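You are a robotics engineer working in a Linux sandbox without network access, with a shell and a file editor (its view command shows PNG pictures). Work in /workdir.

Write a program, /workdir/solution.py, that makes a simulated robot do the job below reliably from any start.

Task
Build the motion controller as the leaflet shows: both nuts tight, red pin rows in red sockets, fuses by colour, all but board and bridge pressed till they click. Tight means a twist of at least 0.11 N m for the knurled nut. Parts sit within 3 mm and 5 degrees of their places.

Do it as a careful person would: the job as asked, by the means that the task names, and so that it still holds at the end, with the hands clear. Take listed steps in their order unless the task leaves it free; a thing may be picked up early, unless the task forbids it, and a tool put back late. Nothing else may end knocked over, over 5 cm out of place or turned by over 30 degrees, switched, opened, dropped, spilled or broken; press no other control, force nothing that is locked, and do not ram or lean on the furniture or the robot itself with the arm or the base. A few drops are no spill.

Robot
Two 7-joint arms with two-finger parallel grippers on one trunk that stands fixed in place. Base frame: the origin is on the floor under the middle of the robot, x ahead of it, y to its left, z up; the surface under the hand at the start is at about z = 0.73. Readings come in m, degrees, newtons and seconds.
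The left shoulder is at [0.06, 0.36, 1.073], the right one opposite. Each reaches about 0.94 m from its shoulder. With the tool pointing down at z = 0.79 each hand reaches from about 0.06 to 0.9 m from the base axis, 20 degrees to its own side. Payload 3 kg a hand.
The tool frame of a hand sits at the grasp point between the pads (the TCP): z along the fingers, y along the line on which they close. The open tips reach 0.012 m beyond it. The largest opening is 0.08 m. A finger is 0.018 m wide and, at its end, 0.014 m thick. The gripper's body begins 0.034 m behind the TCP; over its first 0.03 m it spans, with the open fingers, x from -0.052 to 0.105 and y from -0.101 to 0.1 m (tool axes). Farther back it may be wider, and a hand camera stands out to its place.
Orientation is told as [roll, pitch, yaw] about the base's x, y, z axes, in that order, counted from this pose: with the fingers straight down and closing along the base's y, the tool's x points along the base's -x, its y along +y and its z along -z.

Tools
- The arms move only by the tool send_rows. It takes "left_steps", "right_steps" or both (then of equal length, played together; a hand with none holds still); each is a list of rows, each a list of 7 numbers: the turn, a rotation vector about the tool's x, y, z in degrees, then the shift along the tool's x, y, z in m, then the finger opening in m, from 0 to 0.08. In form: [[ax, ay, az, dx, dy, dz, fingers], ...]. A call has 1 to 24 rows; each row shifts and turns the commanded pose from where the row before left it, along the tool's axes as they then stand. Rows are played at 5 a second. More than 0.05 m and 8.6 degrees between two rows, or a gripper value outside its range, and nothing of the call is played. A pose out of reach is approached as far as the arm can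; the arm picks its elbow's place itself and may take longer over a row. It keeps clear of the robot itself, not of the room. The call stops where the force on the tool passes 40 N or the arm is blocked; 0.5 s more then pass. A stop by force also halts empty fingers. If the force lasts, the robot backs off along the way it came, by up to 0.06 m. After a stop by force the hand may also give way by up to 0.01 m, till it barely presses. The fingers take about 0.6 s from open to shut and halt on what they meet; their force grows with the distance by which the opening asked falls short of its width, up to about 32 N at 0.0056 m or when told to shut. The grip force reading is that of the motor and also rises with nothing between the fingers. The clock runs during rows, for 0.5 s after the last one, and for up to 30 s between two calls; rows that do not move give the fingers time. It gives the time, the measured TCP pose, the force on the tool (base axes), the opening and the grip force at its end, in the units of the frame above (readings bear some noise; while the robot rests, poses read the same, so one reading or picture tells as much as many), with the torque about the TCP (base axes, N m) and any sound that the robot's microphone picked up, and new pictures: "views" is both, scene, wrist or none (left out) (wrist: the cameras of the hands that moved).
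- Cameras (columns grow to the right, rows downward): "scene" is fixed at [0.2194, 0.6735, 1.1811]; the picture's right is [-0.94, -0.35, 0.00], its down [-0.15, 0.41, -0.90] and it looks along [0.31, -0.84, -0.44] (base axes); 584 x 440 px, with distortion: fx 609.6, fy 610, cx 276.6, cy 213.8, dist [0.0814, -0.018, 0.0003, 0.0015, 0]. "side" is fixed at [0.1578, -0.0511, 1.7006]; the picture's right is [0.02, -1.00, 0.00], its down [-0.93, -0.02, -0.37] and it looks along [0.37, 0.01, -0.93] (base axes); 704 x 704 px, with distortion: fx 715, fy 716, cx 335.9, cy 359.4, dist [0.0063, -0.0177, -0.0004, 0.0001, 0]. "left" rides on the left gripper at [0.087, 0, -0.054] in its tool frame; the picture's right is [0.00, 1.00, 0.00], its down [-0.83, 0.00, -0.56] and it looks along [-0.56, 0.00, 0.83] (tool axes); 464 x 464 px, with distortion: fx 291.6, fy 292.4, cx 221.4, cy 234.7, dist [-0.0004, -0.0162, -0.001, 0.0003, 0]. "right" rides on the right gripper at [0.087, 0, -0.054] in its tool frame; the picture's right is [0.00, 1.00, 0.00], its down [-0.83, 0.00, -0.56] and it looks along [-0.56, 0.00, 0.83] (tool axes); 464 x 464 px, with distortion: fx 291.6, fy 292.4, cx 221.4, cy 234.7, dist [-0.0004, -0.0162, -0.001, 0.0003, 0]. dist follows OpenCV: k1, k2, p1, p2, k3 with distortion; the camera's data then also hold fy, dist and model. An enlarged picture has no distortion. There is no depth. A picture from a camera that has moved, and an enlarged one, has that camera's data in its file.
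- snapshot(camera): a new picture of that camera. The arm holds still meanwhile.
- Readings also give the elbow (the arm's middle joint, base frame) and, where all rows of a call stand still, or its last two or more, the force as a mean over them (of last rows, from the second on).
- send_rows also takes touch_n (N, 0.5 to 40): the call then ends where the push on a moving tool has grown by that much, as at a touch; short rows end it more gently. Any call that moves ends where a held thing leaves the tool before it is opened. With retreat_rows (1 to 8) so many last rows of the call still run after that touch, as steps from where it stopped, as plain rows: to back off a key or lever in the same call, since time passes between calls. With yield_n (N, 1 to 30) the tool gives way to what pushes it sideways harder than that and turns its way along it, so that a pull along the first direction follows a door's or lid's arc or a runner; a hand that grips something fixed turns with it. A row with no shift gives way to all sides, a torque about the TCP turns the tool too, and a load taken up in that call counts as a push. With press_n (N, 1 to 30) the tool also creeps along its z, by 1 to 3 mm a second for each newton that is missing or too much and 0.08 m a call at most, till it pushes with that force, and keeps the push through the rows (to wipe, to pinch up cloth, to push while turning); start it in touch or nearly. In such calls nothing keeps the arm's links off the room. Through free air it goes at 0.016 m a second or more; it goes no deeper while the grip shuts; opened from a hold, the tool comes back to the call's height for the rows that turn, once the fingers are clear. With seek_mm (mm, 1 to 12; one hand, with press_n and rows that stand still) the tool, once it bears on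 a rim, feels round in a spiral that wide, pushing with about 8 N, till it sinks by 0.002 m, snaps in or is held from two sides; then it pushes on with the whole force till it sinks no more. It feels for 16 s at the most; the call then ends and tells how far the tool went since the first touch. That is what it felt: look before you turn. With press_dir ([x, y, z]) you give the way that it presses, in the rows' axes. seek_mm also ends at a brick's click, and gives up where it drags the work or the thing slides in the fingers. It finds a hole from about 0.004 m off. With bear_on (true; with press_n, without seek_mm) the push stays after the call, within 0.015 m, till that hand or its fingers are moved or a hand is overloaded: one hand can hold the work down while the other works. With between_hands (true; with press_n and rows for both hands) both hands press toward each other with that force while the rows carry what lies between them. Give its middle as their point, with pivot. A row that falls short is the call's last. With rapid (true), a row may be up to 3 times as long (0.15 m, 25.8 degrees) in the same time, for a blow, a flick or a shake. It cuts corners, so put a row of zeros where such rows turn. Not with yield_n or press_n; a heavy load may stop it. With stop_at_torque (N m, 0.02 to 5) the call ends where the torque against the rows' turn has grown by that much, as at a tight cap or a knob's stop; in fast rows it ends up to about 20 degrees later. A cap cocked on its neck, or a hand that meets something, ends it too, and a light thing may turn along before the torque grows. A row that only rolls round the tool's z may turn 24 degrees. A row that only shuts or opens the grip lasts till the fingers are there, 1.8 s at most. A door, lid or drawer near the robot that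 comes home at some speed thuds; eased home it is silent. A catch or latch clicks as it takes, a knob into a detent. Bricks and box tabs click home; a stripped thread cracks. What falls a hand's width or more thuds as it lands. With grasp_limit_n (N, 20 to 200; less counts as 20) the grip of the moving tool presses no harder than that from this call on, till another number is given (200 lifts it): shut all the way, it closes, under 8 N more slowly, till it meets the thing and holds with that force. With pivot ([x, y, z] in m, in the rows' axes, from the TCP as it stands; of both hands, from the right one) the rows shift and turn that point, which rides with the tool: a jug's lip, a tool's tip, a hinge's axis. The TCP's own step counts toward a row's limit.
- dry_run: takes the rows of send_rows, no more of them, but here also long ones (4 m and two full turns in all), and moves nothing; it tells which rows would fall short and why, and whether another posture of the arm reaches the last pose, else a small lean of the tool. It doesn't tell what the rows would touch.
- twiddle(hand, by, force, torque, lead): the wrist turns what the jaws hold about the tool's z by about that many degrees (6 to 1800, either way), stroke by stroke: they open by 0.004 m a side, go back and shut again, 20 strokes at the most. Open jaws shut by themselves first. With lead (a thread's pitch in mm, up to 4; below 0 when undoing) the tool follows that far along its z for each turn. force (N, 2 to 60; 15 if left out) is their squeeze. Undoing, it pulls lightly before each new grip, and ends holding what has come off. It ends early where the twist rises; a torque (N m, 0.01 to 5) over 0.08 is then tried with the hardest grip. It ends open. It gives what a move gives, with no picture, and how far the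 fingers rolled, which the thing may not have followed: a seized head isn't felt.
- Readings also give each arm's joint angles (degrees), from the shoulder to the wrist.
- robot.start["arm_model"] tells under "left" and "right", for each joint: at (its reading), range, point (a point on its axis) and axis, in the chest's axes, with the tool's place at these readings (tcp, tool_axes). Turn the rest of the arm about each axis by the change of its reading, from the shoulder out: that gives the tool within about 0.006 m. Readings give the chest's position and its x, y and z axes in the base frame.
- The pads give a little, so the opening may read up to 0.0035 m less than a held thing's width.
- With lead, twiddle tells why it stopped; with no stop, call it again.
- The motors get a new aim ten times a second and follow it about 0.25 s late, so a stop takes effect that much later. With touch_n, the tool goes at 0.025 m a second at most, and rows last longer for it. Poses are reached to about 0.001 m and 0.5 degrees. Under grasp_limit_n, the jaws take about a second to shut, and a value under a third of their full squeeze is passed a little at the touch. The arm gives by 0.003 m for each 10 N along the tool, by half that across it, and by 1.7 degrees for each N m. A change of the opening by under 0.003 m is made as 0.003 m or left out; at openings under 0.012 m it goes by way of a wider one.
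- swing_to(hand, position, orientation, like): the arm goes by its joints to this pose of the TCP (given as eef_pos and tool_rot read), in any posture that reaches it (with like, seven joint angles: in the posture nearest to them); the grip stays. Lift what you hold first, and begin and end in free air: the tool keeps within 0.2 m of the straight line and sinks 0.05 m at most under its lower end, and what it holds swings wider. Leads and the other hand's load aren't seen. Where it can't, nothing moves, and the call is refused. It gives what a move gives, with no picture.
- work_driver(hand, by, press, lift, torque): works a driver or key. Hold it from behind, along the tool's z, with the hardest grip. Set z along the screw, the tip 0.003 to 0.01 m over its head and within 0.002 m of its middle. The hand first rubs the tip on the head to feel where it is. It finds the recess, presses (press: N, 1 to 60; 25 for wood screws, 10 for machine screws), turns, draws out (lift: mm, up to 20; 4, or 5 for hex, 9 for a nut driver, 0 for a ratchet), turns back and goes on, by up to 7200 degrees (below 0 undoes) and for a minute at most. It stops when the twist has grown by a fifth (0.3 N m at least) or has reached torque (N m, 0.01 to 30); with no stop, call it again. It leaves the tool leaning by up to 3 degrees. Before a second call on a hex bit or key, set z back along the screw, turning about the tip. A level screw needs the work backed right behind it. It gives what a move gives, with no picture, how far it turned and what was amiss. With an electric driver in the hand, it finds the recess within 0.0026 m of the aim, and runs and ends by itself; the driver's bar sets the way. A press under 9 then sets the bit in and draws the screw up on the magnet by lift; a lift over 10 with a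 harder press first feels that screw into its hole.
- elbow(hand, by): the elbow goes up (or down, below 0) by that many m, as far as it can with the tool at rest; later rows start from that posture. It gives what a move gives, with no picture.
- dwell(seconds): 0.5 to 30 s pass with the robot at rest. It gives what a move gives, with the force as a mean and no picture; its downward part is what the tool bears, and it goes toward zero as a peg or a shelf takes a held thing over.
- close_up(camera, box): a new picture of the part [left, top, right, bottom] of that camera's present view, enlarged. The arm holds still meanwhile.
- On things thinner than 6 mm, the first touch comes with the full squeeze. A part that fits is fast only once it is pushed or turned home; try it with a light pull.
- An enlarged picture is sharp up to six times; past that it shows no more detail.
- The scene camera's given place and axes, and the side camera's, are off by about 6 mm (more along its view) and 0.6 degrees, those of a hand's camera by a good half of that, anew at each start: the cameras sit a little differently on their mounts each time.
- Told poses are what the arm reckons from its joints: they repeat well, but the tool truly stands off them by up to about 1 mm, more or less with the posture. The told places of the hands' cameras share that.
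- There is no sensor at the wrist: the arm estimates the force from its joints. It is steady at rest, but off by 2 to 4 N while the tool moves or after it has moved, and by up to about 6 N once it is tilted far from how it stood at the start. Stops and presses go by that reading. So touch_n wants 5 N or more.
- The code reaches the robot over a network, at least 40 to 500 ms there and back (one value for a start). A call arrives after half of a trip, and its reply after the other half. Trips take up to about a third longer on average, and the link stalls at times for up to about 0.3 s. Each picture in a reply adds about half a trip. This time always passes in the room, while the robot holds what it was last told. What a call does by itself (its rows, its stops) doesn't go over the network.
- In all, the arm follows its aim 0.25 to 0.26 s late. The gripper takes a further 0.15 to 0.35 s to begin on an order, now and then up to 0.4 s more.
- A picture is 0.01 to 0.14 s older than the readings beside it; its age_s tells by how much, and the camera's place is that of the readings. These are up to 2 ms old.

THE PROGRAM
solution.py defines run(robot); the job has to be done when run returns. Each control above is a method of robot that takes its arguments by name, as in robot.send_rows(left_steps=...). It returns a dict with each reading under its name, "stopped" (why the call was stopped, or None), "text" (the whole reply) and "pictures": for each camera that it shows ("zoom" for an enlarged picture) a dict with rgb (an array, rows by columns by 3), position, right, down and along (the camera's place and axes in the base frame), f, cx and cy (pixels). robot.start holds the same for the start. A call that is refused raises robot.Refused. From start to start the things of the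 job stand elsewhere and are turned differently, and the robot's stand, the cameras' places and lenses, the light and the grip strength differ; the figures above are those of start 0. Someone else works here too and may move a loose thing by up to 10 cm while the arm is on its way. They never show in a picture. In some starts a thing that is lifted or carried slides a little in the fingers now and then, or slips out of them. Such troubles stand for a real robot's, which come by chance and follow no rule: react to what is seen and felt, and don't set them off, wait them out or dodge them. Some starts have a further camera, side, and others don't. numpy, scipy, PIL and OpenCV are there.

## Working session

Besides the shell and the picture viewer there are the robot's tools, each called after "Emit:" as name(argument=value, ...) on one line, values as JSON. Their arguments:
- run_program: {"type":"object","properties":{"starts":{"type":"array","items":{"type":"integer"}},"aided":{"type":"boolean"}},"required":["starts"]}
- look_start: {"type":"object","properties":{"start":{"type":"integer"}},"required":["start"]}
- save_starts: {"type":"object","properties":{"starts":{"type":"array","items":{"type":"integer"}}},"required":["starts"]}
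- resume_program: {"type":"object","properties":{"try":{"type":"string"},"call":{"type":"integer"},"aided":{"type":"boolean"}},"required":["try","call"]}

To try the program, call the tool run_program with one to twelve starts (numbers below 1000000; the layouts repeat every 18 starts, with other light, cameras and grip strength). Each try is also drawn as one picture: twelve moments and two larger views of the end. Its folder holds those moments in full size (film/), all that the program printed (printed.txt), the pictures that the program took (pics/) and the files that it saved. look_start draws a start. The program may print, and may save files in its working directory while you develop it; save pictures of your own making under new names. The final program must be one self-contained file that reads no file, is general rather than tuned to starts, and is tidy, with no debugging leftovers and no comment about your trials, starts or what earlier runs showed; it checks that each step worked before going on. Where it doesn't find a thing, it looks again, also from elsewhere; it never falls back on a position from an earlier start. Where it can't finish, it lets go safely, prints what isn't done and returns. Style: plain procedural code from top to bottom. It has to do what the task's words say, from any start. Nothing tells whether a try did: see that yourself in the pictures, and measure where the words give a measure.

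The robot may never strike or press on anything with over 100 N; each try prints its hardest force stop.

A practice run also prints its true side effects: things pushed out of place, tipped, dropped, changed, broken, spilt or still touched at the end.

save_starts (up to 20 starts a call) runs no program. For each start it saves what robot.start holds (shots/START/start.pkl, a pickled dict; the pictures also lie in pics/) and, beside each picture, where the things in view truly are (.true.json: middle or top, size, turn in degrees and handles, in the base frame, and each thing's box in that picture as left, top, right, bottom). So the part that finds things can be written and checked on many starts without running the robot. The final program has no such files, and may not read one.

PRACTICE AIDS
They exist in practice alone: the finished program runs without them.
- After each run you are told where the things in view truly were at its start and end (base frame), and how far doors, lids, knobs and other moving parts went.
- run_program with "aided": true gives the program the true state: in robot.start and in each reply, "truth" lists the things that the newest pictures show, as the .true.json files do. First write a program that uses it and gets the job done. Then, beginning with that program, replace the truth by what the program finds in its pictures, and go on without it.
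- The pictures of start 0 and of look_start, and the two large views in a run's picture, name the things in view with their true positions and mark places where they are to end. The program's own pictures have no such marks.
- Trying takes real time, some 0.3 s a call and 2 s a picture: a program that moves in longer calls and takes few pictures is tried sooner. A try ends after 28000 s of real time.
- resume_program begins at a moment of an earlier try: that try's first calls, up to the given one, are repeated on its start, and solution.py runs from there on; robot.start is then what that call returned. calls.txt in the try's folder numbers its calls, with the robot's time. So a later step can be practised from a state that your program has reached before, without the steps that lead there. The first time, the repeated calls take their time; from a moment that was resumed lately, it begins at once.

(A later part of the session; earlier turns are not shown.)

```bash
cd /workdir && cat src/i_measure.py src/j_handle.py
```

```text
# ---------------------------------------------------------------------------------------------
# Measuring parts from near by
# ---------------------------------------------------------------------------------------------

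SURE = 0.42


def joined():
    """The power supply and all that is seated on it."""
    return [thing for thing in things if thing["seated"] or thing["kind"] == "power supply"]


def scene_round(thing, hand):
    """What may hide the thing or lie behind it: the fingers and the things near it."""
    centre = centre_of(thing["kind"], thing["pose"])
    own = joined() if thing["kind"] == "controller" else [thing]
    near = [other for other in things if all(other is not one for one in own) and not other["lost"]
            and np.linalg.norm(centre_of(other["kind"], other["pose"]) - centre)
            < 0.04 + (size_of(other["kind"]) + size_of(thing["kind"])) / 2]
    hands = [one for one in HANDS if one == hand or np.linalg.norm(arms[one]["at"][:3, 3] - centre) < 0.1]
    return [fingers_seen(one) for one in hands] + [(MODELS[other["kind"]], other["pose"]) for other in near]


def spun(kind, place, rotation):
    """The pose after a turn, given in the base frame, about the part's middle."""
    centre = centre_of(kind, place)
    return pose(centre) @ rotation @ pose(-centre) @ place


def identify(pictures, thing, hand, candidates, radius, slack, axes=None, normal=(0, 0, 1), tries=2, trust=0.0):
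    """The pose, at or near the first or another candidate, that fits the pictures best: (pose, score, merit).

    The first candidate is ahead in merit by trust.
    """
    model, others = MODELS[thing["kind"]], scene_round(thing, hand)
    detail = 130 if thing["kind"] in LARGE else 50
    matches = best_matches(pictures[-1], model, candidates, radius, others, normal, detail)[:tries] if radius else []
    fits = []
    for guess in candidates[:1] + [match[2] for match in matches]:
        place, edges = fit_pose(pictures, model, guess, slack, others, axes, windows=(8, 6, 4, 2.5, 1.5))
        colours = best_matches(pictures[-1], model, [place], 0, others, normal, detail)[0][1]
        fits.append((place, edges * np.clip(0.75 + colours, 0.4, 1), edges + colours / 2 + (0 if fits else trust)))
    return max(fits, key=lambda fit: fit[2])


def measure_loose(hand, thing, earlier=()):
    """The pose of a part that rests on the table, and the pictures; None if it isn't where it was."""
    kind, place = thing["kind"], thing["pose"]
    reach = 0.003 if earlier else 0.012
    pictures = [*earlier, look_at(hand, outline(kind, place), reach + 0.003)]
    round_part = SYMMETRY.get(kind) == 15 and abs(place[2, 2]) > 0.9
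    turns = (0,) if earlier or round_part else (0, 2, -2, 4, -4, 6, -6, 8, -8) if kind in LARGE else range(0, 360, 10)
    candidates = [spun(kind, place, turn("z", angle)) for angle in turns]
    if kind not in (*SYMMETRY, *LARGE):
        candidates += [candidate @ HALF_TURN for candidate in candidates]
    place, score, _ = identify(pictures, thing, hand, candidates, reach, (3, 3, 0.5, 0.6, 0.6, 6))
    return (place if score > SURE else None), pictures


def stand_over(point, height, yaw):
    """Takes a free hand to where its camera looks down at the point, leaning if it has to; gives the hand."""
    height = max(height, ceiling(obstacles()) + 0.04 - point[2])
    room = padded(airspace(), 5 * MM)
    turns = itertools.product((0, 40, -40, 80, -80, 120, -120), (0, -15, -30, -45), (0, -15, -30))
    for spin, roll, pitch in sorted(turns, key=lambda angles: np.abs(angles) @ (1, 2, 2)):
        tool = pose(point) @ turn("x", roll) @ turn("y", pitch) @ hand_pose((0, 0, height), yaw + spin)
        tool = tool @ shift(z=min(headroom(tool, tool_lumps(WIDEST), obstacles()) / tool[2, 2], 0))
        for hand in HANDS if point[1] < 0.05 else HANDS[::-1]:
            found = not arms[hand]["thing"] and access(hand, tool, WIDEST, np.vstack([room, PARKED_ARM[OTHER[hand]]]), [tool])
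            if found:
                park(OTHER[hand])
                swing(hand, tool, found[1], WIDEST)
                return hand
    raise Trouble("no hand can look at that place")


def measure_anew(thing, guess):
    """Looks from two sides at a part that may lie in any way near this pose; says whether it is there."""
    kind, centre = thing["kind"], centre_of(thing["kind"], guess)
    pictures = []
    for yaw in (-35, 35):
        hand = stand_over(centre, 0.2 if kind in LARGE else 0.07, yaw)
        pictures.append(look_at(hand, outline(kind, guess), 0.012))
    groups = [[guess]] + [rest_poses(kind, centre, lying) for lying in WAYS_TO_LIE[kind]]
    if kind in FUSES:
        held = [rack["pose"] @ seat for rack in all_of("rack") for seat in RACK_SEATS]
        groups += [[place] for place in held if np.linalg.norm(place[:3, 3] - centre) < 0.025]
    before, thing["pose"] = thing["pose"], guess
    fits = [identify(pictures, thing, hand, group, 0.012, (3, 3, 3, 8, 8, 8)) for group in groups]
    place, score, _ = max(fits, key=lambda fit: fit[2])
    thing["pose"] = place if score > SURE else before
    return score > SURE


def find_again(thing):
    """Looks for a part that isn't as it was: where it should be, round about, and all over the table."""
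    kind, centre = thing["kind"], centre_of(thing["kind"], thing["pose"])
    thing["lost"] = True
    for offset in (None, (0, 0), (0.03, 0.07)):
        pictures = tour(offset) if offset else [
            picture for yaw in (-20, 20) for picture in overview(stand_over(centre - (0.05, 0, 0), 0.24, yaw))]
        cover_room(pictures)
        cover_things(pictures, thing)
        guesses = [place for score, place in search(kind, pictures, WAYS_TO_LIE[kind])[:3] if score > 0.2]
        for guess in guesses + ([] if offset else [thing["pose"]]):
            if measure_anew(thing, guess):
                thing["lost"] = False
                return
    raise Trouble(f"the {kind} can't be found")


def measure_held(hand, across=None):
    """Finds how the part sits in the fingers, with a picture from the side if there is one; says if it is there."""
    arm = arms[hand]
    thing = arm["thing"]
    picture = look_at(hand, outline(thing["kind"], arm["at"] @ arm["held"]), 0.008)
    tool = arm["at"]
    thing["pose"] = tool @ arm["held"]
    angles = (0, 3, -3) if thing["kind"] in LARGE else (0, 7, -7, 15, -15) + (25, -25, 35, -35, 50, -50) * bool(across)
    candidates = [spun(thing["kind"], thing["pose"], pose(rotation=(tool @ turn("y", angle) @ inverse(tool))[:3, :3]))
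                  for angle in angles]
    if across:
        fit = identify([picture, across], thing, hand, candidates, 0.01, (3, 0.3, 3, 1, 8, 1), tool[:3, :3], tool[:3, 1])
    else:
        fit = identify([picture], thing, hand, candidates, 0.007, (0.5, 0.3, 3, 1, 4, 1), tool[:3, :3], tool[:3, 0],
                       trust=0.08)
    if fit[1] > SURE:
        thing["pose"], arm["held"] = fit[0], inverse(tool) @ fit[0]
    return fit[1] > SURE


def look_across(hand):
    """The other hand's camera measures the held part from the side, against the fingers that hold it."""
    other, arm = OTHER[hand], arms[hand]
    thing = arm["thing"]
    views = [turn("z", side) @ shift(z=0.012) @ turn("x", 100) @ turn("z", roll) @ shift(z=-0.17) @ inverse(MOUNT)
             for side in (0, 180) for roll in range(0, 360, 30)]
    views = [view for view in views if clearance(placed(view, hand_lumps(WIDEST)), hand_lumps(0.04)) > 0.025]
    for view in sorted(views, key=lambda view: -view[2, 2]):
        meeting = find_meeting(hand, dict(pose=np.eye(4)), dict(pose=view @ shift(z=BACK)), surroundings())
        if meeting:
            break
    else:
        raise Trouble("the hands can't meet")
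    swing(hand, meeting["place"], meeting["angles"][hand])
    swing(other, meeting["place"] @ view, meeting["angles"][other])
    tool = arm["at"]
    picture = look_at(other, np.vstack([outline(thing["kind"], tool @ arm["held"]), moved(tool, [(0, 0, -0.012)])]), 0.009)
    side = np.sign(moved(inverse(tool), picture["pose"][:3, 3])[1])
    tool = tool @ shift(y=side * (float(reading(hand, "finger_gap")) / 2 + 14.9 * MM))
    fits = [fit_pose([picture], FINGER_BACK, tool @ shift(x * MM, 0, z * MM), (2, 1, 2, 0.3, 0.3, 0.3), axes=tool[:3, :3],
                     windows=(10, 6, 4, 2.5, 1.5)) for x in range(-6, 7, 2) for z in range(-6, 7, 2)]
    seen, share = max(fits, key=lambda fit: fit[1])
    found = measure_held(hand, dict(picture, pose=tool @ inverse(seen) @ picture["pose"]) if share > SURE else None)
    park(other)
    if not found:
        raise Trouble(f"the {thing['kind']} is not seen in the hand")


def controller():
    """What has been built so far, as one thing."""
    supply, parts = all_of("power supply")[0], [thing for thing in things if thing["seated"]]
    pieces = SHAPES["power supply"][:-len(VENTS) if parts else None]
    pieces += [(colour, moved(inverse(supply["pose"]) @ thing["pose"], points * MM) / MM) for thing in parts
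               for colour, points in SHAPES[thing["kind"]] if points[:, 2].max() > 0]
    if len(pieces) != len(MODELS.get("controller", dict(colour=()))["colour"]):
        MODELS["controller"] = make_model(pieces)
    return dict(kind="controller", pose=supply["pose"])


def move_controller(place):
    change = place @ inverse(all_of("power supply")[0]["pose"])
    for thing in joined():
        thing["pose"] = change @ thing["pose"]


def find_controller():
    """Finds the power supply, with what is on it, and which way round it stands: where it was, or round about."""
    for reach, height, spread in ((0.02, 0.17, 6), (0.11, 0.28, 30), (0.11, 0.24, 90)):
        whole, pictures = controller(), []
        for aside in (0.05, -0.05):
            hand = stand_over(whole["pose"][:3, 3] + (-0.03, aside, 0), height, 0)
            pictures.append(look_at(hand, outline("controller", whole["pose"]), reach))
            candidates = [whole["pose"]] + [spun("controller", whole["pose"], turn("z", half + angle))
                                            for half in (0, 180) for angle in np.arange(-spread, spread + 1, 2)]
            place, score, _ = identify(pictures, whole, hand, candidates, reach, (3, 3, 1, 0.3, 0.3, 2), tries=4)
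            if score > SURE:
                whole["pose"], reach, spread = place, 0.02, 2
        if score > SURE:
            return move_controller(place)
    raise Trouble("the power supply can't be found")


def measure_controller(hand, seat, reach):
    """Measures the controller again, with a closer look at a seat; says whether it is where it was."""
    whole = controller()
    pictures = [look_at(hand, outline("controller", whole["pose"]))]
    if reach < 0.002 and not (arms[hand]["thing"] and arms[hand]["thing"]["kind"] in LARGE):
        pictures.append(look_at(hand, moved(seat, SIGNS * (0.028, 0.028, 0.005))))
    place, score, _ = identify(pictures[::-1], whole, hand, [whole["pose"]], reach, (2, 2, 1, 0.2, 0.2, 0.7))
    if score > SURE:
        move_controller(place)
    return score > SURE


# ---------------------------------------------------------------------------------------------
# Picking parts up, passing them over and putting them down
# ---------------------------------------------------------------------------------------------

def is_holding(hand, width):
    gap = float(reading(hand, "finger_gap"))
    return max(width - 4.5 * MM, 1.2 * MM) < gap < width + 2 * MM


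def check_held(hand):
    """Makes sure by feel and by sight that the part is in the hand, and measures it there."""
    arm = arms[hand]
    kind = arm["thing"]["kind"]
    if not is_holding(hand, arm["width"]):
        raise Trouble(f"the {kind} has left the hand")
    if not measure_held(hand):
        raise Trouble(f"the {kind} is not seen in the hand")


def close_on(hand, thing, place, grip):
    """Shuts the fingers on a part."""
    arm = arms[hand]
    held = inverse(arm["at"]) @ place
    set_fingers(hand, 0)
    if not is_holding(hand, grip["width"]):
        set_fingers(hand, max(opened(grip, PICK_PLAY), float(reading(hand, "finger_gap")) + SEAT_PLAY))
        back_off(hand)
        raise Trouble(f"the fingers missed the {thing['kind']}")
    # The pads bring the part to their middle and square it up.
    error = to_vector(held @ grip["pose"]) * (1, 0, 1, 0, 1, 0)
    arm.update(thing=thing, held=from_vector(error) @ inverse(grip["pose"]), width=grip["width"])


def let_go(hand, play):
    arm = arms[hand]
    set_fingers(hand, max(opened(arm, play), float(reading(hand, "finger_gap")) + play))
    arm.update(thing=None, held=None)


def back_off(hand, distance=BACK):
    tool = arms[hand]["at"]
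    slide(hand, tool @ shift(z=-0.012), tool @ shift(z=-distance), step=0.015)


def nearest_twin(kind, place, expected):
    return min((place @ twin for twin in twins(kind)), key=lambda one: apart(one, expected)[1])


def pick(thing, way):
    """Takes the part off the table; says False if it lies otherwise than the plan supposed."""
    hand, grip, kind, planned = way["hand"], way["grip"], thing["kind"], thing["pose"]
    state["tried"].append((hand, planned @ grip["pose"]))
    swing(hand, way["start"], way["angles"], opened(grip, PICK_PLAY))
    pictures = ()
    for back in (0.02, 0.0):
        place, pictures = measure_loose(hand, thing, pictures)
        if place is None:
            slide(hand, way["start"])
            find_again(thing)
            return False
        thing["pose"] = nearest_twin(kind, place, planned)
        tool = thing["pose"] @ grip["pose"]
        if not is_near(thing["pose"], planned, 0.006, 8):
            state["tried"].pop()
            slide(hand, way["start"])
            return False
        if back:
            slide(hand, tool @ shift(z=-back))
    slide(hand, tool, step=0.007, touch_n=8)
    thing["lost"] = True
    close_on(hand, thing, thing["pose"], grip)
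    thing["lost"] = False
    slide(hand, raised(tool, 0.008), tool @ inverse(planned @ grip["pose"]) @ way["out"], step=0.015)
    check_held(hand)
    return True


def put_down(plan):
    way = plan["drop"]
    hand = way["hand"]
    arm = arms[hand]
    thing = arm["thing"]
    swing(hand, way["out"], follow(hand, way["angles"], way["out"]))
    measure_held(hand)
    tool = plan["release"] @ inverse(arm["held"])
    if not is_near(tool, plan["release"] @ way["grip"]["pose"], 0.006, 10):
        tool = plan["release"] @ way["grip"]["pose"]
    slide(hand, raised(tool, 0.014), step=0.02, touch_n=8)
    slide(hand, raised(tool, -0.002), step=0.002, touch_n=5)
    let_go(hand, PICK_PLAY)
    thing["pose"] = plan["spot"]
    back_off(hand, np.linalg.norm((way["start"] - tool)[:3, 3]))


def pass_over(giver, taken, meeting):
    """The other hand takes the part out of the giver's fingers."""
    taker, thing = OTHER[giver], arms[giver]["thing"]
    kind = thing["kind"]
    swing(giver, meeting["place"] @ inverse(arms[giver]["held"]), meeting["angles"][giver])
    check_held(giver)
    given = dict(pose=inverse(arms[giver]["held"]), width=arms[giver]["width"])
    grips = [dict(taken, pose=taken["pose"] @ shift(z=-back * MM)) for back in (0, 1, 2)]
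    taken = next((grip for grip in grips if hands_clear(given, grip) > 1.5 * MM), None)
    if taken is None:
        raise Trouble(f"the {kind} sits too deep in the fingers")
    swing(taker, thing["pose"] @ taken["pose"] @ shift(z=-BACK), meeting["angles"][taker], opened(taken, PICK_PLAY))
    pictures = []
    for reach, back in ((0.008, 0.02), (0.003, 0.0)):
        pictures.append(look_at(taker, outline(kind, thing["pose"]), reach + 0.003))
        axes = arms[taker]["at"][:3, :3]
        place, score, _ = identify(pictures, thing, taker, [thing["pose"]], reach, (2, 2, 1.5, 1.5, 1.5, 1.5), axes,
                                   axes[:, 2])
        if score <= SURE:
            back_off(taker)
            raise Trouble(f"the {kind} is not seen in the other hand")
        thing["pose"] = place
        slide(taker, place @ taken["pose"] @ shift(z=-back), step=0.015 if back else 0.007, touch_n=None if back else 8)
    close_on(taker, thing, place, taken)
    let_go(giver, PICK_PLAY)
    back_off(giver)
    if kind in FUSES and is_holding(taker, taken["width"]):
        return look_across(taker)
    park(giver)
    check_held(taker)


def relocate(thing, depth=0):
    """Moves a part to where there is a plan for it; first moves what keeps the hands from it."""
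    kind = thing["kind"]
    for _ in range(4):
        picks = ways_to_lift(kind, thing["pose"], surroundings(thing))
        if not picks:
            blocker = blocker_of(thing)
            if blocker is None or depth > 1:
                break
            relocate(blocker, depth + 1)
            continue
        plan = moving_plan(thing, picks, ways_to_seat(thing, seat_of(last_step(kind))), foreseen(thing))
        if plan is None:
            break
        if pick(thing, plan["pick"]):
            return put_down(plan)
    thing["lost"] = True
    raise Trouble(f"the {kind} can't be moved")


def make_room():
    """Has a closer look at fuses by the rack, and moves the parts that the growing controller would hem in."""
    for thing in loose_parts():
        lumps = placed(thing["pose"], BULK[thing["kind"]])
        gaps = {kind: clearance(lumps, placed(all_of(kind)[0]["pose"], BULK[kind]), 0.2) for kind in ("rack", "power supply")}
        if thing["kind"] in FUSES and gaps["rack"] < 0.005:
            measure_anew(thing, thing["pose"])
        if gaps["power supply"] < 0.12:
            picks = ways_to_lift(thing["kind"], thing["pose"], foreseen(thing, *loose_parts()))
            if not any(way["cost"] < 6 for way in picks):
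                relocate(thing)


def lay_down(hand):
    """Puts the part in the hand on a free spot of the table: flat if it hangs nearly so, else as it hangs."""
    arm = arms[hand]
    thing = arm["thing"]
    picks = [dict(hand=hand, grip=dict(pose=inverse(arm["held"]), width=arm["width"], cost=0), cost=0)]
    hanging = pose(rotation=(FINGERS_DOWN @ arm["held"])[:3, :3])
    flat = ways_to_rest(thing["kind"], hanging)[0]
    plans = ((flat[2, :3] @ hanging[2, :3] > 0.8 and ways_to_lay(thing, picks, flat, most=0.05))
             or ways_to_lay(thing, picks, hanging, most=0.05))
    if not plans:
        raise Trouble(f"there is no room to lay the {thing['kind']} down")
    put_down(plans[0])


def recover():
    """Lays down what the hands still hold, and finds the parts that are astray."""
    for hand, arm in arms.items():
        thing = arm["thing"]
        if thing is None:
            continue
        if reading(hand, "finger_gap") > 1.2 * MM:
            lay_down(hand)
        else:
            thing["pose"] = resting(thing["kind"], (arm["at"] @ arm["held"])[:2, 3], WAYS_TO_LIE[thing["kind"]][0])
            let_go(hand, PICK_PLAY)
        thing["lost"] = True
    for thing in things:
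        if thing["lost"]:
            find_again(thing)


def fetch(step):
    """Gets a part for this step into a hand, in a grip in which it can be seated; gives the way to its seat."""
    kind = STEPS[step][0]
    for _ in range(8):
        loose = [thing for thing in all_of(kind) if not thing["seated"]]
        endings = ways_to_seat(loose[0], seat_of(step))
        if not endings:
            raise Trouble(f"no hand reaches the seat of the {kind}")
        for thing in loose:
            plan = best_plan(kind, thing["pose"], endings, surroundings(thing))
            if plan:
                break
        else:
            relocate(loose[0])
            continue
        if pick(thing, plan["pick"]):
            if "meeting" in plan:
                pass_over(plan["pick"]["hand"], plan["taken"], plan["meeting"])
            return plan["ending"]
    raise Trouble(f"the {kind} could not be taken")
```

```bash
cd /workdir && cat src/k_seat.py; cat xdev.py xrun.py off.py
```

```text
# ---------------------------------------------------------------------------------------------
# Seating parts
# ---------------------------------------------------------------------------------------------

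# How far above its seat a part begins to meet what it is seated on, and how near it comes once it has entered (mm).
ENTRY = {"board": (12, 1.5), "nut": (10.4, 6.5), "driver": (6, 3.2), "block": (8, 3.5), "radio": (6, 3.2),
         "post": (12.3, 4.5), "bridge": (10.3, 1.8), "fan": (6, 3.2), **dict.fromkeys(FUSES, (6.5, 3.5))}
NUT_HEIGHT, PITCH = 4.1 * MM, 0.7 * MM
# The twist at which a nut is tight (N m), and the degrees by which the arm gives for each N m.
TIGHT, WIND_UP = 0.11, 1.7


def height_over(hand, tool):
    return arms[hand]["at"][2, 3] - tool[2, 3]


def push_down(hand, force, **options):
    arm = arms[hand]
    down = (arm["at"][:3, :3].T @ (0, 0, -1)).tolist()
    rows = {hand + "_steps": [[0.0] * 6 + [arm["opening"]]] * 6}
    settle(hand, state["robot"].send_rows(**rows, press_n=force, press_dir=down, **options))


def bring_over(step, way):
    """Brings the part in the hand just above its seat; gives the tool's pose once it is home, or None if in doubt."""
    hand = way["hand"]
    arm = arms[hand]
    kind, before = arm["thing"]["kind"], arm["held"]
    entry = ENTRY[kind][0] * MM
    stages = ((0.006, entry + 0.006), (0.0, entry + 0.002))
    swing(hand, way["start"], way["angles"])
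    if kind == "board":
        # The board hides the power supply from a camera right above it.
        stages = ((0.006, way["start"][2, 3] - (seat_of(step) @ inverse(before))[2, 3]),)
        slide(hand, max((way["start"] @ shift(y=aside) for aside in (0.075, -0.075)),
                        key=lambda tool: clearance(placed(tool, present_tool(hand)), state["room"][1:], 0.3)))
    for reach, height in stages:
        check_held(hand)
        if not is_near(before, arm["held"], 0.002, 5):
            return None
        if not measure_controller(hand, seat_of(step), reach):
            find_controller()
            return None
        home = seat_of(step) @ way["twin"] @ inverse(arm["held"])
        slide(hand, raised(home, height), step=0.015 if reach else 0.003)
    if kind == "board":
        slide(hand, raised(home, entry + 0.002), step=0.007)
    return home


def enter(step, way):
    """Lowers the part into its seat, measuring again where it meets a rim; gives the tool's pose once it is home."""
    hand = way["hand"]
    arm = arms[hand]
    kind = arm["thing"]["kind"]
    entry, entered = np.array(ENTRY[kind]) * MM
    for attempt in range(4):
        if attempt and kind not in LARGE:
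            look_across(hand)
        grip = dict(pose=inverse(arm["held"]), width=arm["width"], cost=0)
        tool = seat_of(step) @ way["twin"] @ grip["pose"]
        if not is_near(raised(tool, way["start"][2, 3] - tool[2, 3]), way["start"], 0.008, 10):
            way = way_to_seat(hand, kind, seat_of(step), grip, surroundings())
            if way is None:
                break
        home = bring_over(step, way)
        if home is None:
            continue
        state["heard"] = ""
        slide(hand, raised(home, -0.002), step=0.002, touch_n=5)
        if entered < height_over(hand, home) < entry - MM:
            push_down(hand, 10)
        if attempt and height_over(hand, home) > entered:
            push_down(hand, 8, seek_mm=2.5)
        if height_over(hand, home) < entered and is_holding(hand, arm["width"]):
            return home
        slide(hand, raised(arm["at"], 0.02))
    raise Trouble(f"the {kind} does not go into its seat")


def has_clicked():
    return "snap" in state["heard"] or "click" in state["heard"]


def press_in_fingers(hand, home):
    """Presses the held part down with growing force, till it clicks or slides in the fingers."""
    for force in (14, 21, 27):
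        if not has_clicked() and height_over(hand, home) > -1.5 * MM:
            push_down(hand, force)


def press_on_top(hand, thing):
    """Presses a part that has been let go with the tips of the shut fingers, till it clicks."""
    top = moved(thing["pose"], (0, 0, MODELS[thing["kind"]]["high"][:, 2].max()))
    tool = pose(top, arms[hand]["at"][:3, :3]) @ shift(z=-11.5 * MM)
    slide(hand, raised(tool, 0.015))
    set_fingers(hand, 0)
    slide(hand, raised(tool, -0.002), step=0.002, touch_n=5)
    for force in (16, 23, 30):
        if not has_clicked():
            push_down(hand, force)
    slide(hand, raised(tool, 0.02))


def height_seen(hand, thing, slack):
    """How far above its seat the camera sees a part that has been let go; None if it isn't seen there."""
    picture = look_at(hand, outline(thing["kind"], thing["pose"]), 0.006)
    candidates = [raised(thing["pose"], height * MM) for height in (0, 1.5, 3, 4.5)]
    fits = [identify([picture], thing, hand, [place], 0, slack) for place in candidates]
    place, score, _ = max(fits, key=lambda fit: fit[2])
    return place[2, 3] - thing["pose"][2, 3] if score > SURE else None


def twist_held(hand, tool):
    """Turns the nut by one stroke with the hardest grip; gives the twist (N m) by which the arm was wound up."""
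    opening = arms[hand]["opening"]
    slide(hand, tool @ turn("z", -40))
    set_fingers(hand, 0)
    slide(hand, tool @ turn("z", 20))
    lags = []
    for angle in (24, 28, 32, 36, 40):
        slide(hand, tool @ turn("z", angle), step=0.005)
        lags.append(to_vector(inverse(told_pose(hand)) @ tool @ turn("z", angle))[5])
    set_fingers(hand, opening)
    return np.degrees(np.mean(lags) - to_vector(inverse(told_pose(hand)) @ tool @ turn("z", 40))[5]) / WIND_UP


def tighten(hand, thing, step, twin):
    """Runs the nut down its stud, and turns it on till it holds against the twist that counts as tight."""
    arm = arms[hand]
    grip = raised(twin @ top_grips("nut")[0]["pose"], NUT_HEIGHT)
    height = NUT_HEIGHT / 2
    for _ in range(6):
        slide(hand, seat_of(step) @ grip)
        settle(hand, state["robot"].twiddle(hand=hand, by=float(np.clip(360 * height / PITCH + 250, 250, 1400)),
                                            force=15, lead=0.05, torque=0.2))
        arm["opening"] = float(reading(hand, "finger_gap"))
        slide(hand, seat_of(step) @ grip)
        measure_controller(hand, seat_of(step), 0.004)
        thing["pose"] = seat_of(step)
        height = height_seen(hand, thing, (0.3, 0.3, 3, 0.2, 0.2, 0.1))
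        height = MM if height is None else height
        if height < 0.5 * MM:
            break
    tight = 0
    for _ in range(10):
        tight = tight + 1 if twist_held(hand, seat_of(step) @ grip) > TIGHT else 0
        if tight == 2:
            break
    slide(hand, seat_of(step) @ grip)
    if not tight:
        state["undone"].append("the tightening of a nut")


def seat_part(step, way):
    hand = way["hand"]
    arm = arms[hand]
    thing = arm["thing"]
    kind = thing["kind"]
    home = enter(step, way)
    if kind not in ("board", "bridge", "nut"):
        press_in_fingers(hand, home)
    let_go(hand, PICK_PLAY if kind == "nut" else SEAT_PLAY)
    thing.update(pose=seat_of(step), lost=False)
    if kind == "nut":
        tighten(hand, thing, step, way["twin"])
    slide(hand, raised(arm["at"], 0.012), raised(arm["at"], 0.03), step=0.015)
    if kind in LARGE:
        height = height_seen(hand, thing, (0.5, 0.5, 3, 1, 1, 0.5))
        if height is None or height > 2 * MM:
            thing["lost"] = True
            raise Trouble(f"the {kind} does not lie on its seat")
    elif kind != "nut" and not has_clicked():
        press_on_top(hand, thing)
        if not has_clicked():
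            thing["lost"] = True
            raise Trouble(f"the {kind} has not clicked")
    thing["seated"] = True


# ---------------------------------------------------------------------------------------------
# The job
# ---------------------------------------------------------------------------------------------

def carry_out(step):
    seat_part(step, fetch(step))


def persist(action, *arguments):
    """Tries an action several times, putting things right in between."""
    for attempt in range(6):
        try:
            recover()
            return action(*arguments)
        except Trouble as trouble:
            if attempt == 5:
                raise
            print(f"Trying again: {trouble}.")


def clear_hands():
    """Lays down or lets go what the hands hold and takes them away from the work."""
    for thing in things:
        thing["lost"] = False
    for action, *arguments in ((recover,), (park, "right"), (park, "left")):
        try:
            action(*arguments)
        except Trouble as trouble:
            print(f"While clearing the hands: {trouble}.")


def run(robot):
    begin(robot)
    done = 0
    try:
        for action in (survey, find_controller, make_room):
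            persist(action)
        for step in range(len(STEPS)):
            persist(carry_out, step)
            done += 1
        print("The motion controller is built.")
    except Trouble as trouble:
        print(f"Stopped: {trouble}. Not done: " + ", ".join(kind for kind, _ in STEPS[done:]) + ".")
    clear_hands()
import pickle, time, os, sys
np.set_printoptions(precision=2, suppress=True, linewidth=170)
_print = print
def print(*a, **k):
    with open('trace.txt', 'a') as f: _print(*a, file=f)
    s = ' '.join(map(str, a))
    if s.startswith(('Trying', 'Stopped', 'The motion', 'While', 'Trace')): _print('#%d %s' % (DEV['calls'], s[:110] if not s.startswith('Trace') else s[-600:]))
DEV = dict(calls=0, say=False, shots=[], fits=[], draw=True)
class Proxy:
    def __init__(s, robot): s._r = robot; s.Refused = robot.Refused; s.start = robot.start
    def __getattr__(s, name):
        f = getattr(s._r, name)
        def call(**k):
            r = f(**k); DEV['calls'] += 1
            if name == 'close_up':
                z = dict(r['pictures']['zoom']); del z['rgb']
                DEV['shots'].append(dict(z, hand=k['camera'], call=DEV['calls']))
            else:
                if r.get('stopped'): print('  #%d %s STOPPED: %s' % (DEV['calls'], name, r['stopped'].split(';')[0]))
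                extra = {a[:40]: str(b)[:90] for a, b in r.items() if not a.startswith(('left_', 'right_', 'chest', 'time_s', 'text', 'pictures', 'stop', 'right joints', 'left joints', 'stops so'))}
                if extra: print('  #%d' % DEV['calls'], extra)
                if DEV['say']:
                    print('  #%d %s' % (DEV['calls'], name), ' | '.join(l for l in r['text'].splitlines() if not l.startswith(('left_', 'right_', 'chest', 'time_s'))))
            return r
        return call
_take = take_picture
def take_picture(hand, box):
    p = _take(hand, box); p['id'] = len(DEV['shots']) - 1; DEV['shots'][-1].update(pose=p['pose'], gains=arms[hand]['gains']); return p
_fit = fit_pose
def kind_of(model): return next((k for k, m in MODELS.items() if m is model), None)
def fit_pose(pictures, model, place, slack, others=(), axes=None, windows=(6, 4, 2.5, 1.5)):
    out = _fit(pictures, model, place, slack, others, axes, windows)
    if DEV.get('log') and kind_of(model):
        DEV['fits'].append(dict(model=model if kind_of(model) == 'controller' else None, ids=[p['id'] for p in pictures], kind=kind_of(model), start=place, slack=slack, axes=axes, out=out, call=DEV['calls'],
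                                others=[(kind_of(m) or -2 * m['high'][0, 1], p) for m, p in others]))
    return out
def _wrap(name, show):
    f = globals()[name]
    def g(*a, **k):
        pre = show(a, k, None, None); out = f(*a, **k); show(a, k, out, pre); return out
    globals()[name] = g
def delta(a, b):
    v = to_vector(inverse(a) @ b); return np.r_[v[:3] / MM, np.degrees(v[3:])].round(1)
_wrap('identify', lambda a, k, out, pre: a[1]['pose'] if out is None else print('  #%d %s %s %s %.2f' % (DEV['calls'], sys._getframe(2).f_code.co_name, a[2], delta(pre, out[0]), out[1])))
def checkpoint(name):
    keep = {k: v for k, v in state.items() if k not in ('robot', 'reply')}
    pickle.dump(dict(things=things, arms=arms, state=keep, calls=DEV['calls']), open(f'cp_{name}.pkl', 'wb')); finish()
    print('CHECKPOINT', name, 'call', DEV['calls'], 'time', state['reply']['time_s'])
def restore(robot, path):
    cv2.setNumThreads(1); d = pickle.load(open(path, 'rb')); things[:] = d['things']; arms.update(d['arms']); state.update(d['state'], robot=Proxy(robot), reply=robot.start); DEV.update(calls=d['calls'], log=True)
def finish():
    pickle.dump(dict(shots=DEV['shots'], fits=DEV['fits']), open('log.pkl', 'wb'))
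import traceback
def _trace(name, show):
    f = globals()[name]
    def g(*a, **k):
        print('#%d t=%.0f cpu=%.0f %s %s' % (DEV['calls'], state['reply']['time_s'], time.process_time(), name, show(*a)), flush=True)
        try: return f(*a, **k)
        except Trouble as t:
            print('#%d TROUBLE in %s: %s' % (DEV['calls'], name, t), flush=True); raise
    globals()[name] = g
def _where(t): return '%s at %s up %.2f' % (t['kind'], t['pose'][:3, 3].round(4).tolist(), t['pose'][2, 2])
_trace('pick', lambda t, w: _where(t) + ' %s cost %.1f w %.1f' % (w['hand'], w['cost'], w['grip']['width'] / MM))
_trace('put_down', lambda p: str(p['spot'][:3, 3].round(3).tolist()))
_trace('pass_over', lambda g, *a: g)
_trace('relocate', lambda t, *a: _where(t))
_trace('find_again', lambda t: _where(t))
_trace('measure_anew', lambda t, g: _where(t))
_trace('look_across', lambda h: h)
_trace('find_controller', lambda: '')
_trace('enter', lambda s, w: '%d %s %s' % (s, STEPS[s][0], w['hand']))
_trace('press_on_top', lambda h, t: t['kind'])
_trace('tighten', lambda *a: '')
_height_over = height_over
def height_over(hand, tool):
    h = _height_over(hand, tool); print('  #%d height %.1f off %s F %s gap %.1f' % (DEV['calls'], h / MM, ((arms[hand]['at'] - tool)[:2, 3] / MM).round(1), reading(hand, 'force').round(1), reading(hand, 'finger_gap') / MM)); return h
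_twist = twist_held
def twist_held(*a):
    t = _twist(*a); print('  #%d twist %.3f' % (DEV['calls'], t)); return t
_sj = swing_joints
def swing_joints(hand, place, angles, splits=2):
    if splits == 1: print('  #%d SPLIT' % DEV['calls'], hand, posture(hand).round(0).tolist(), angles.round(0).tolist(), posture(OTHER[hand]).round(0).tolist())
    return _sj(hand, place, angles, splits)
_co = close_on
def close_on(hand, *a):
    _co(hand, *a); print('  #%d closed gap %.1f grip %.1f' % (DEV['calls'], reading(hand, 'finger_gap') / MM, reading(hand, 'grasp_force')))
_height_seen = height_seen
def height_seen(*a):
    h = _height_seen(*a); print('  height seen', None if h is None else round(h / MM, 2)); return h

def run(robot):
    first = -3
    if RESUME:
        restore(robot, RESUME[0]); first = RESUME[1]
    else:
        begin(Proxy(robot))
    DEV['log'] = True
    try:
        for step in range(first, min(LAST, len(STEPS))):
            if step < 0: persist((survey, find_controller, make_room)[step + 3])
            else: persist(carry_out, step)
            if step == -3: DEV['fits'].clear()
            checkpoint(str(step + 1))
        print("The motion controller is built.")
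    except Trouble as trouble:
        print(f"Stopped: {trouble}.")
    except Exception:
        print(traceback.format_exc()); finish(); return
    finish()
    clear_hands()
from lib import *
import sys
np.set_printoptions(precision=3, suppress=True, linewidth=170)
def load(run, step):
    d = pickle.load(open(glob.glob(f'/workdir/runs/{run}*/cp_{step}.pkl')[0], 'rb'))
    things[:] = d['things']; arms.update(d['arms']); state.update(d['state'])
    if 'reply' in d: state['reply'] = d['reply']; return
    state['reply'] = {}
    for h in HANDS:
        P = all_postures(h, arms[h]['at']); q = min(P, key=strain)
        state['reply'][h + '_joint angles'] = q * JOINT_SIGN + JOINT_ZERO; state['reply'][h + '_finger_gap'] = arms[h]['opening']
import glob
```

```bash
cd /workdir && cat src/h_plan.py
```

```text
# ---------------------------------------------------------------------------------------------
# Grips, and plans that take a part from where it lies to its seat
# ---------------------------------------------------------------------------------------------

# Grips from above in which a part can be seated: closing axis, width, middle, height of the fingertips.
TOP_GRIPS = {"board": [("y", 15.9, 2.5, -3, 12.5), ("x", 18.9, 2.5, -3, 12.5)], "nut": [("y", 17.8, 0, 0, 6.5)],
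             "driver": [("y", 14.85, 0, 0, 8)], "block": [("y", 13, 0, 0, 7)], "post": [("y", 14.4, 0, 0, 30)],
             "radio": [("x", 23.4, 0, 0, 1.5), ("y", 12.9, 0, 0, 5.6)], "bridge": [("y", 48.2, 0, 0, 1.2), ("x", 47.1, 0, 0, 7.8)],
             "fan": [("y", 40, 0, 0, 8)], **dict.fromkeys(FUSES, [("y", 5.5, 0, 0, 7.5)])}
# Boxes by whose opposite faces a part can be held in other ways: corners and closing axes.
HOLDS = {"driver": [((-7.85, -10.2, 0), (7.85, 10.2, 5.1), "xy"), ((-4.8, -7.4, 6.5), (4.8, 7.4, 17.5), "xy"),
                    ((-6.4, -1, -6), (6.4, 1, 17.5), "z")],
         "block": [((-8.5, -6.5, 0), (8.5, 6.5, 15), "xy"), ((-6.8, -3.3, -8), (6.8, 3.3, 15), "z")],
         "radio": [((-11.7, -7.65, 0), (11.7, 7.65, 5.1), "xy")],
         "post": [((-2, -7.2, 0), (2, 7.2, 49), "y")], "fan": [((-20, -20, 0), (20, 20, 20), "xyz")],
         "nut": [((-2, -8.9, 4), (2, 8.9, 14), "y"), ((-2, -6.4, 0), (2, 6.4, 4), "y")], "board": [], "bridge": [],
         **dict.fromkeys(FUSES, [((-9.2, -2.3, 0), (9.2, 2.3, 11), "xy"), ((-7, -0.8, -6.5), (7, 0.8, 13), "z")])}
ACROSS = {"x": turn("z", 90) @ FINGERS_DOWN, "y": FINGERS_DOWN, "z": turn("x", 90) @ FINGERS_DOWN}
HALF_TURN = turn("z", 180)
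PICK_PLAY, SEAT_PLAY, NARROWEST = 8 * MM, 4 * MM, 12.5 * MM
BACK, LIFT = 0.05, 0.04
MEETING_POINTS = ((0.42, 0.0, 0.9), (0.46, 0.1, 0.9), (0.46, -0.08, 0.94))


def opened(grip, play):
    return max(grip["width"] + play, NARROWEST)


def top_grips(kind):
    """The grips in which a part can be seated. A grip's pose is that of the tool in the part's frame."""
    grips = []
    for rank, (axis, width, x, y, tip) in enumerate(TOP_GRIPS[kind]):
        for lean in (0,) if kind == "nut" else (0, 15, -15, 30, -30):
            height = tip + 6 * np.cos(np.radians(lean)) + 7.5 * abs(np.sin(np.radians(lean)))
            place = pose(np.array([x, y, height]) * MM) @ ACROSS[axis] @ turn("y", lean) @ shift(z=-6 * MM)
            grips += [dict(pose=place @ side, width=width * MM, cost=0.3 * rank + abs(lean) / 10)
                      for side in (np.eye(4), HALF_TURN)[:1 if kind in SYMMETRY else 2]]
    return grips


def alike(kind, grip):
    """The grips that can't be told from this one once the part is in the hand."""
    return [dict(grip, pose=twin @ grip["pose"]) for twin in twins(kind)]


def side_grips(kind, place, around, top=np.inf):
    """Any grips for a part at this pose, with the fingertips on it no higher than top."""
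    grips = []
    model = MODELS[kind]
    own = BULK[kind] if kind in ("nut", "post") else np.vstack(
        [lump(low / MM, high / MM) for low, high in zip(model["low"], model["high"])])
    near = around[clearance(around[:, None], placed(place, BULK[kind]), 0.06) < 0.06]
    offsets = np.array([(x, 0, z) for x in np.arange(-22, 22.1, 1) for z in np.arange(-22, 22.1, 1)]) * MM
    for (low, high, axes), twin in itertools.product(HOLDS[kind], twins(kind)[:1 + (len(twins(kind)) - 1) // 2]):
        low, high = np.array(low) * MM, np.array(high) * MM
        for axis, lean in itertools.product(axes, range(0, 360, 15)):
            frame = twin @ pose((low + high) / 2) @ ACROSS[axis] @ turn("y", lean)
            across, along = (place @ frame)[2, 1:3]
            if along > -0.55 or abs(across) > 0.45:
                continue
            sizes = np.where(np.arange(3) == "xyz".index(axis), 0, high - low)
            width = (high - low).sum() - sizes.sum()
            grid = np.stack(np.meshgrid(*[np.linspace(-0.45, 0.45, 8 if size else 1) * size for size in sizes]), -1)
            face = moved(inverse(frame) @ twin, grid.reshape(-1, 3) + (low + high) / 2) - offsets[:, None]
            touched = within(face[..., 0], -8 * MM, 8 * MM, MM) * within(face[..., 2], -6 * MM, 11 * MM, MM)
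            area = touched.mean(1) * sizes[sizes > 0].prod() / MM ** 2
            cost = 25 / (area + 0.1) + np.linalg.norm(offsets - (0, 0, -4 * MM), axis=1) / 0.04 + 2 * (1 + along)
            poses = np.tile(frame, (len(offsets), 1, 1))
            poses[:, :3, 3] = moved(frame, offsets)
            tips = corners_of(finger_lumps(width)[::3])
            fitting = (area > 10) & ((poses[:, :3, 3] + (tips @ frame[:3, :3].T).max(0))[:, 2] < top)
            fitting &= (place @ poses)[:, 2, 3] + (tips @ (place @ frame)[2, :3]).min() > state["table"] + 0.5 * MM
            order = np.nonzero(fitting)[0][np.argsort(cost[fitting])][:400]
            for poses_now, fingers, others in ((place @ poses, max(width + PICK_PLAY, NARROWEST), near),
                                               (poses, width + 1.2 * MM, own)):
                if len(order):
                    order = order[clearance(placed(poses_now[order], finger_lumps(fingers)), others, MM) > 0][:40]
            grips += [dict(pose=poses[best] @ side, width=width, cost=cost[best])
                      for best in order[:1] for side in (np.eye(4), HALF_TURN)]
    return grips


def surroundings(*skipped):
    """The obstacles, with a margin round all but the table and what lies flat on it."""
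    around = obstacles(*skipped)
    around[corners_of(around)[:, 2].reshape(-1, 8).max(1) > state["table"] + 4 * MM, 15] += 1.5 * MM
    around[0] = lump((0, -2000, 0), (2000, 2000, state["table"] / MM))
    return around


def line_of_sight(eye, point):
    way = point - eye
    axes = Rotation.align_vectors([way], [(0, 0, 1)])[0].as_matrix()
    return placed(pose(eye, axes), lump((0, 0, 20), (0, 0, np.linalg.norm(way) / MM - 8), 1))


def access(hand, tool, opening, around, ends):
    """How the arm can have its tool at this pose and go from there to each end: (cost, posture at the first end)."""
    paths = [[tool @ from_vector(share * to_vector(inverse(tool) @ end)) for share in (0.1, 0.25, 0.5, 0.75, 1)]
             for end in ends]
    lumps = placed(np.array(sum(paths, [tool])), tool_lumps(opening))
    if clearance(lumps, around, MM).min() <= 0:
        return None
    tightness = 1 - clearance(lumps, around[1:], 5 * MM).min() / (5 * MM)
    for angles, cost in list(zip(*good_postures(hand, tool, around)))[:3]:
        postures = [follow(hand, follow(hand, angles, path[2]), path[4]) for path in paths]
        if all(one is not None for one in postures) and arm_room(hand, np.array(postures), around).min() > 0:
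            return max(cost, *strain(np.array(postures))) + tightness, postures[0]
    return None


def way_to_pick(hand, kind, place, grip, around):
    """The cheapest way to take the part in a grip like this one; grips that have failed there cost more."""
    ways, room = [], np.vstack([around, PARKED_ARM[OTHER[hand]]])
    for one in alike(kind, grip) if grip.get("alike") else [grip]:
        tool = place @ one["pose"]
        rise = max(headroom(tool, tool_lumps(one["width"], kind, inverse(one["pose"])), around), LIFT)
        start = tool @ shift(z=rise / tool[2, 2])
        for out in (raised(tool, rise), raised(start, 0.01))[:1 if kind in LARGE or tool[2, 2] < -0.99 else 2]:
            found = access(hand, tool, opened(one, PICK_PLAY), room, [start, out])
            if found:
                sight = line_of_sight(moved(tool @ shift(z=-BACK), MOUNT[:3, 3]), centre_of(kind, place))
                doubts = int(clearance(sight, around[1:], MM) <= 0)
                doubts += sum(side == hand and is_near(tool, tried, 0.01, 20) for side, tried in state["tried"])
                ways.append(dict(hand=hand, grip=one, start=start, out=out, angles=found[1],
                                 cost=found[0] + one["cost"] + 3 * doubts))
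                break
    return min(ways, key=lambda way: way["cost"], default=None)


def way_to_seat(hand, kind, seat, grip, around):
    """The cheapest way to seat a part that is held in this grip, with the turn that it is to have there."""
    ways, room = [], np.vstack([around, PARKED_ARM[OTHER[hand]]])
    for twin in twins(kind):
        tool = seat @ twin @ grip["pose"]
        start = raised(tool, max(headroom(tool, tool_lumps(grip["width"], kind, inverse(grip["pose"])), around), LIFT))
        found = access(hand, tool, opened(grip, SEAT_PLAY), room, [start])
        if found:
            ways.append(dict(hand=hand, grip=grip, start=start, angles=found[1], cost=found[0], twin=twin))
    return min(ways, key=lambda way: way["cost"], default=None)


def ways_to_seat(thing, seat):
    around = surroundings(thing)
    ways = [way_to_seat(hand, thing["kind"], seat, grip, around) for hand in HANDS for grip in top_grips(thing["kind"])]
    return sorted(filter(None, ways), key=lambda way: way["cost"] + way["grip"]["cost"])


def direct_plan(kind, place, endings, around):
    """One hand picks the part and seats it."""
    plans = []
    for ending in endings if place[2, 2] > 0.7 else ():
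        if plans and ending["cost"] + ending["grip"]["cost"] > min(plan["cost"] for plan in plans):
            break
        pick = way_to_pick(ending["hand"], kind, place, dict(ending["grip"], alike=True), around)
        if pick:
            plans.append(dict(pick=pick, ending=ending, cost=pick["cost"] + ending["cost"]))
    return min(plans, key=lambda plan: plan["cost"], default=None)


def hands_clear(given, taken):
    """The least gap between two hands that hold a part in these grips, or come to them and leave them."""
    gaps = []
    for one, two in ((given, taken), (taken, given)):
        way = np.array([one["pose"] @ shift(z=-back) for back in (0, 0.01, 0.025, BACK)])
        moving, still = placed(way, hand_lumps(opened(one, PICK_PLAY))), placed(two["pose"], hand_lumps(two["width"]))
        gaps += [clearance(moving[:, :6], still[:6], 0.02).min() + 2 * MM, clearance(moving[:, 6:], still, 0.02).min()]
    return min(gaps)


def find_meeting(giver, given, taken, around):
    """A pose of the part in the air at which both hands can hold it, with their postures."""
    taker = OTHER[giver]
    ways = given["pose"][:3, 2], taken["pose"][:3, 2]
    up = unit(-ways[0] - ways[1]) if ways[0] @ ways[1] > -0.9999 else given["pose"][:3, 0]
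    towards = unit(ways[1] - ways[0]) * (1 if giver == "left" else -1)
    upright = pose(rotation=np.array([np.cross(towards, up), towards, up]))
    meetings = []
    for yaw, roll, pitch in sorted(itertools.product((0, 30, -30, 60, -60), (0, 20, -20), (0, -25, 25)),
                                   key=lambda turns: np.abs(turns).sum()):
        for point in MEETING_POINTS:
            place = pose(point) @ turn("z", yaw) @ turn("x", roll) @ turn("y", pitch) @ upright
            tools = place @ given["pose"], place @ taken["pose"]
            first = access(giver, tools[0], WIDEST / 2, around, [tools[0], tools[0] @ shift(z=-BACK)])
            if not first:
                continue
            both = np.vstack([around, arm_lumps(giver, first[1], np.zeros((0, 16)))])
            second = access(taker, tools[1], WIDEST / 2, both, [tools[1] @ shift(z=-BACK)])
            if second:
                over = clearance(placed(pose((*point[:2], 0)), lump((0, 0, 740), (0, 0, 850))), around[1:], 0.06)
                meetings.append(dict(place=place, angles={giver: first[1], taker: second[1]},
                                     cost=first[0] + second[0] + 1 - max(over, 0) / 0.06))
        if len(meetings) >= 12:
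            break
    return min(meetings, key=lambda meeting: meeting["cost"], default=None)


def passing_plan(kind, place, endings, around):
    """One hand picks the part and passes it to the other, which seats it."""
    grips = side_grips(kind, place, around, (TOP_GRIPS[kind][0][4] - 1.4) * MM)
    picks = [way_to_pick(hand, kind, place, grip, around) for grip in grips
             for hand in {OTHER[ending["hand"]] for ending in endings}]
    pairs = [(pick["cost"] + ending["cost"] + ending["grip"]["cost"], pick, ending, taken)
             for pick in filter(None, picks) for ending in endings if ending["hand"] != pick["hand"]
             for taken in alike(kind, ending["grip"])]
    plans = []
    for cost, pick, ending, taken in sorted(pairs, key=lambda pair: pair[0]):
        if plans and (len(plans) > 3 or cost + 2 > min(plan["cost"] for plan in plans)):
            break
        gap = hands_clear(pick["grip"], taken)
        meeting = gap > 3 * MM and find_meeting(pick["hand"], pick["grip"], taken, around)
        if meeting:
            plans.append(dict(pick=pick, ending=ending, taken=taken, meeting=meeting, cost=cost + meeting["cost"]))
    return min(plans, key=lambda plan: plan["cost"], default=None)


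def best_plan(kind, place, endings, around):
    return (direct_plan(kind, place, endings, around)
            or (passing_plan(kind, place, endings, around) if place[2, 2] < 0.9 else None))


def ways_to_lift(kind, place, around):
    """The ways in which either hand can take the part at all, the best first."""
    grips = [dict(grip, alike=True) for grip in top_grips(kind)] if place[2, 2] > 0.9 else []
    picks = [way_to_pick(hand, kind, place, grip, around) for grip in grips for hand in HANDS]
    if not any(picks):
        picks = [way_to_pick(hand, kind, place, grip, around) for grip in side_grips(kind, place, around) for hand in HANDS]
    return sorted(filter(None, picks), key=lambda pick: pick["cost"])


def free_spots(thing):
    """Points on the table, among the other things, where there is room for this one; the best first."""
    points = np.array([(x, y, state["table"] + 0.02) for x in np.arange(state["front"], 0.66, 0.02)
                       for y in np.arange(-0.3, 0.24, 0.02)])
    probes = np.tile(lump((0, 0, -15), (0, 0, 40)), (len(points), 1, 1))
    probes[:, 0, :3] += points
    room = clearance(probes, obstacles(thing)[1:], 0.2) - min(size_of(thing["kind"]) / 2, 0.045)
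    cost = np.linalg.norm(points[:, :2] - (0.45, 0), axis=1) + 4 * np.maximum(0.035 + size_of(thing["kind"]) - room, 0)
    spots = []
    for point in points[room > 0.012][np.argsort(cost[room > 0.012])]:
        if all(np.linalg.norm(point - spot) > 0.035 for spot in spots):
            spots.append(point)
    return spots


def release_pose(kind, lying, grip):
    """How a held part is let go to rest like this, with the tool not too flat; and how far it then sinks."""
    tilt = Rotation.align_vectors([(0, 0, -1)], [(lying @ grip["pose"])[:3, 2]])[0].as_rotvec()
    excess = max(np.linalg.norm(tilt) - np.radians(50), 0)
    release = resting(kind, (0, 0), from_vector(np.r_[0, 0, 0, unit(tilt) * excess]) @ lying)
    tips = corners_of(placed(release @ grip["pose"], finger_lumps(opened(grip, PICK_PLAY))))[:, 2].min()
    release = raised(release, max(state["table"] + 0.3 * MM - tips, 0))
    return release, centre_of(kind, release)[2] - centre_of(kind, resting(kind, (0, 0), lying))[2] + excess * 0.01


def ways_to_lay(thing, picks, lying, most=0.016):
    """Plans in which the part is taken in one of these ways and laid like this at a free spot, the best first."""
    kind, around = thing["kind"], surroundings(thing)
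    drops = [(pick, *release_pose(kind, lying, pick["grip"])) for pick in picks]
    drops = sorted(((pick["cost"] + fall / (2 * MM), pick, release) for pick, release, fall in drops if fall < most),
                   key=lambda drop: drop[0])
    plans = []
    for point in free_spots(thing)[:15] if drops else ():
        for yaw in range(0, 360, 45):
            there = shift(*point[:2]) @ turn("z", yaw)
            spot = there @ resting(kind, (0, 0), lying)
            if clearance(placed(spot, BULK[kind]), around[1:]) < 8 * MM:
                continue
            ways = [(cost, pick, way_to_pick(pick["hand"], kind, there @ release, dict(pick["grip"], alike=False), around),
                     there @ release) for cost, pick, release in drops[:4]]
            ways = [dict(pick=pick, drop=drop, release=release, spot=spot, cost=cost + drop["cost"])
                    for cost, pick, drop, release in ways if drop]
            plans += sorted(ways, key=lambda way: way["cost"])[:1]
        if len(plans) >= 12:
            break
    return sorted(plans, key=lambda plan: plan["cost"])


def ways_to_rest(kind, place):
    """The turns in which the part can rest, those nearest to this pose first."""
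    ways = []
    for lying in sorted((way @ twin for way in WAYS_TO_LIE[kind] for twin in twins(kind)),
                        key=lambda way: -way[2, :3] @ place[2, :3]):
        if all(lying[2, :3] @ way[2, :3] < 0.8 for way in ways):
            ways.append(lying)
    return ways


def moving_plan(thing, picks, endings, later):
    """One hand puts the part down at a spot from which there is a plan for it among the later obstacles."""
    for lying in ways_to_rest(thing["kind"], thing["pose"]):
        good = []
        for plan in ways_to_lay(thing, picks, lying):
            onward = best_plan(thing["kind"], plan["spot"], endings, later)
            if onward:
                good.append(dict(plan, cost=plan["cost"] + onward["cost"]))
            if len(good) >= 3:
                break
        if good:
            return min(good, key=lambda plan: plan["cost"])
    return None


def seat_of(step):
    return all_of("power supply")[0]["pose"] @ STEPS[step][1]


def last_step(kind):
    return max(step for step, (one, _) in enumerate(STEPS) if one == kind)


def loose_parts():
    return [thing for thing in things if thing["kind"] in TOP_GRIPS and not thing["seated"]]


def foreseen(thing, *skipped):
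    """The obstacles as they will be when the last part of this kind has its turn."""
    step = last_step(thing["kind"])
    gone = [other for other in things if other["kind"] in TOP_GRIPS and last_step(other["kind"]) < step]
    seated = [padded(placed(seat_of(earlier), BULK[STEPS[earlier][0]]), 1.5 * MM) for earlier in range(step)]
    return np.vstack([surroundings(thing, *gone, *skipped), *seated])


def blocker_of(thing):
    """The loose part that does most to keep the hands from this one."""
    lumps = placed(thing["pose"], BULK[thing["kind"]])
    gaps = [(clearance(lumps, placed(other["pose"], BULK[other["kind"]]), 0.12), other)
            for other in loose_parts() if other is not thing]
    near = [other for gap, other in sorted(gaps, key=lambda pair: pair[0] - 0.07 * (pair[1]["kind"] == "post"))
            if gap < 0.12]
    for other in near[:4]:
        if ways_to_lift(thing["kind"], thing["pose"], surroundings(thing, other)):
            return other
    return near[0] if near else None
```

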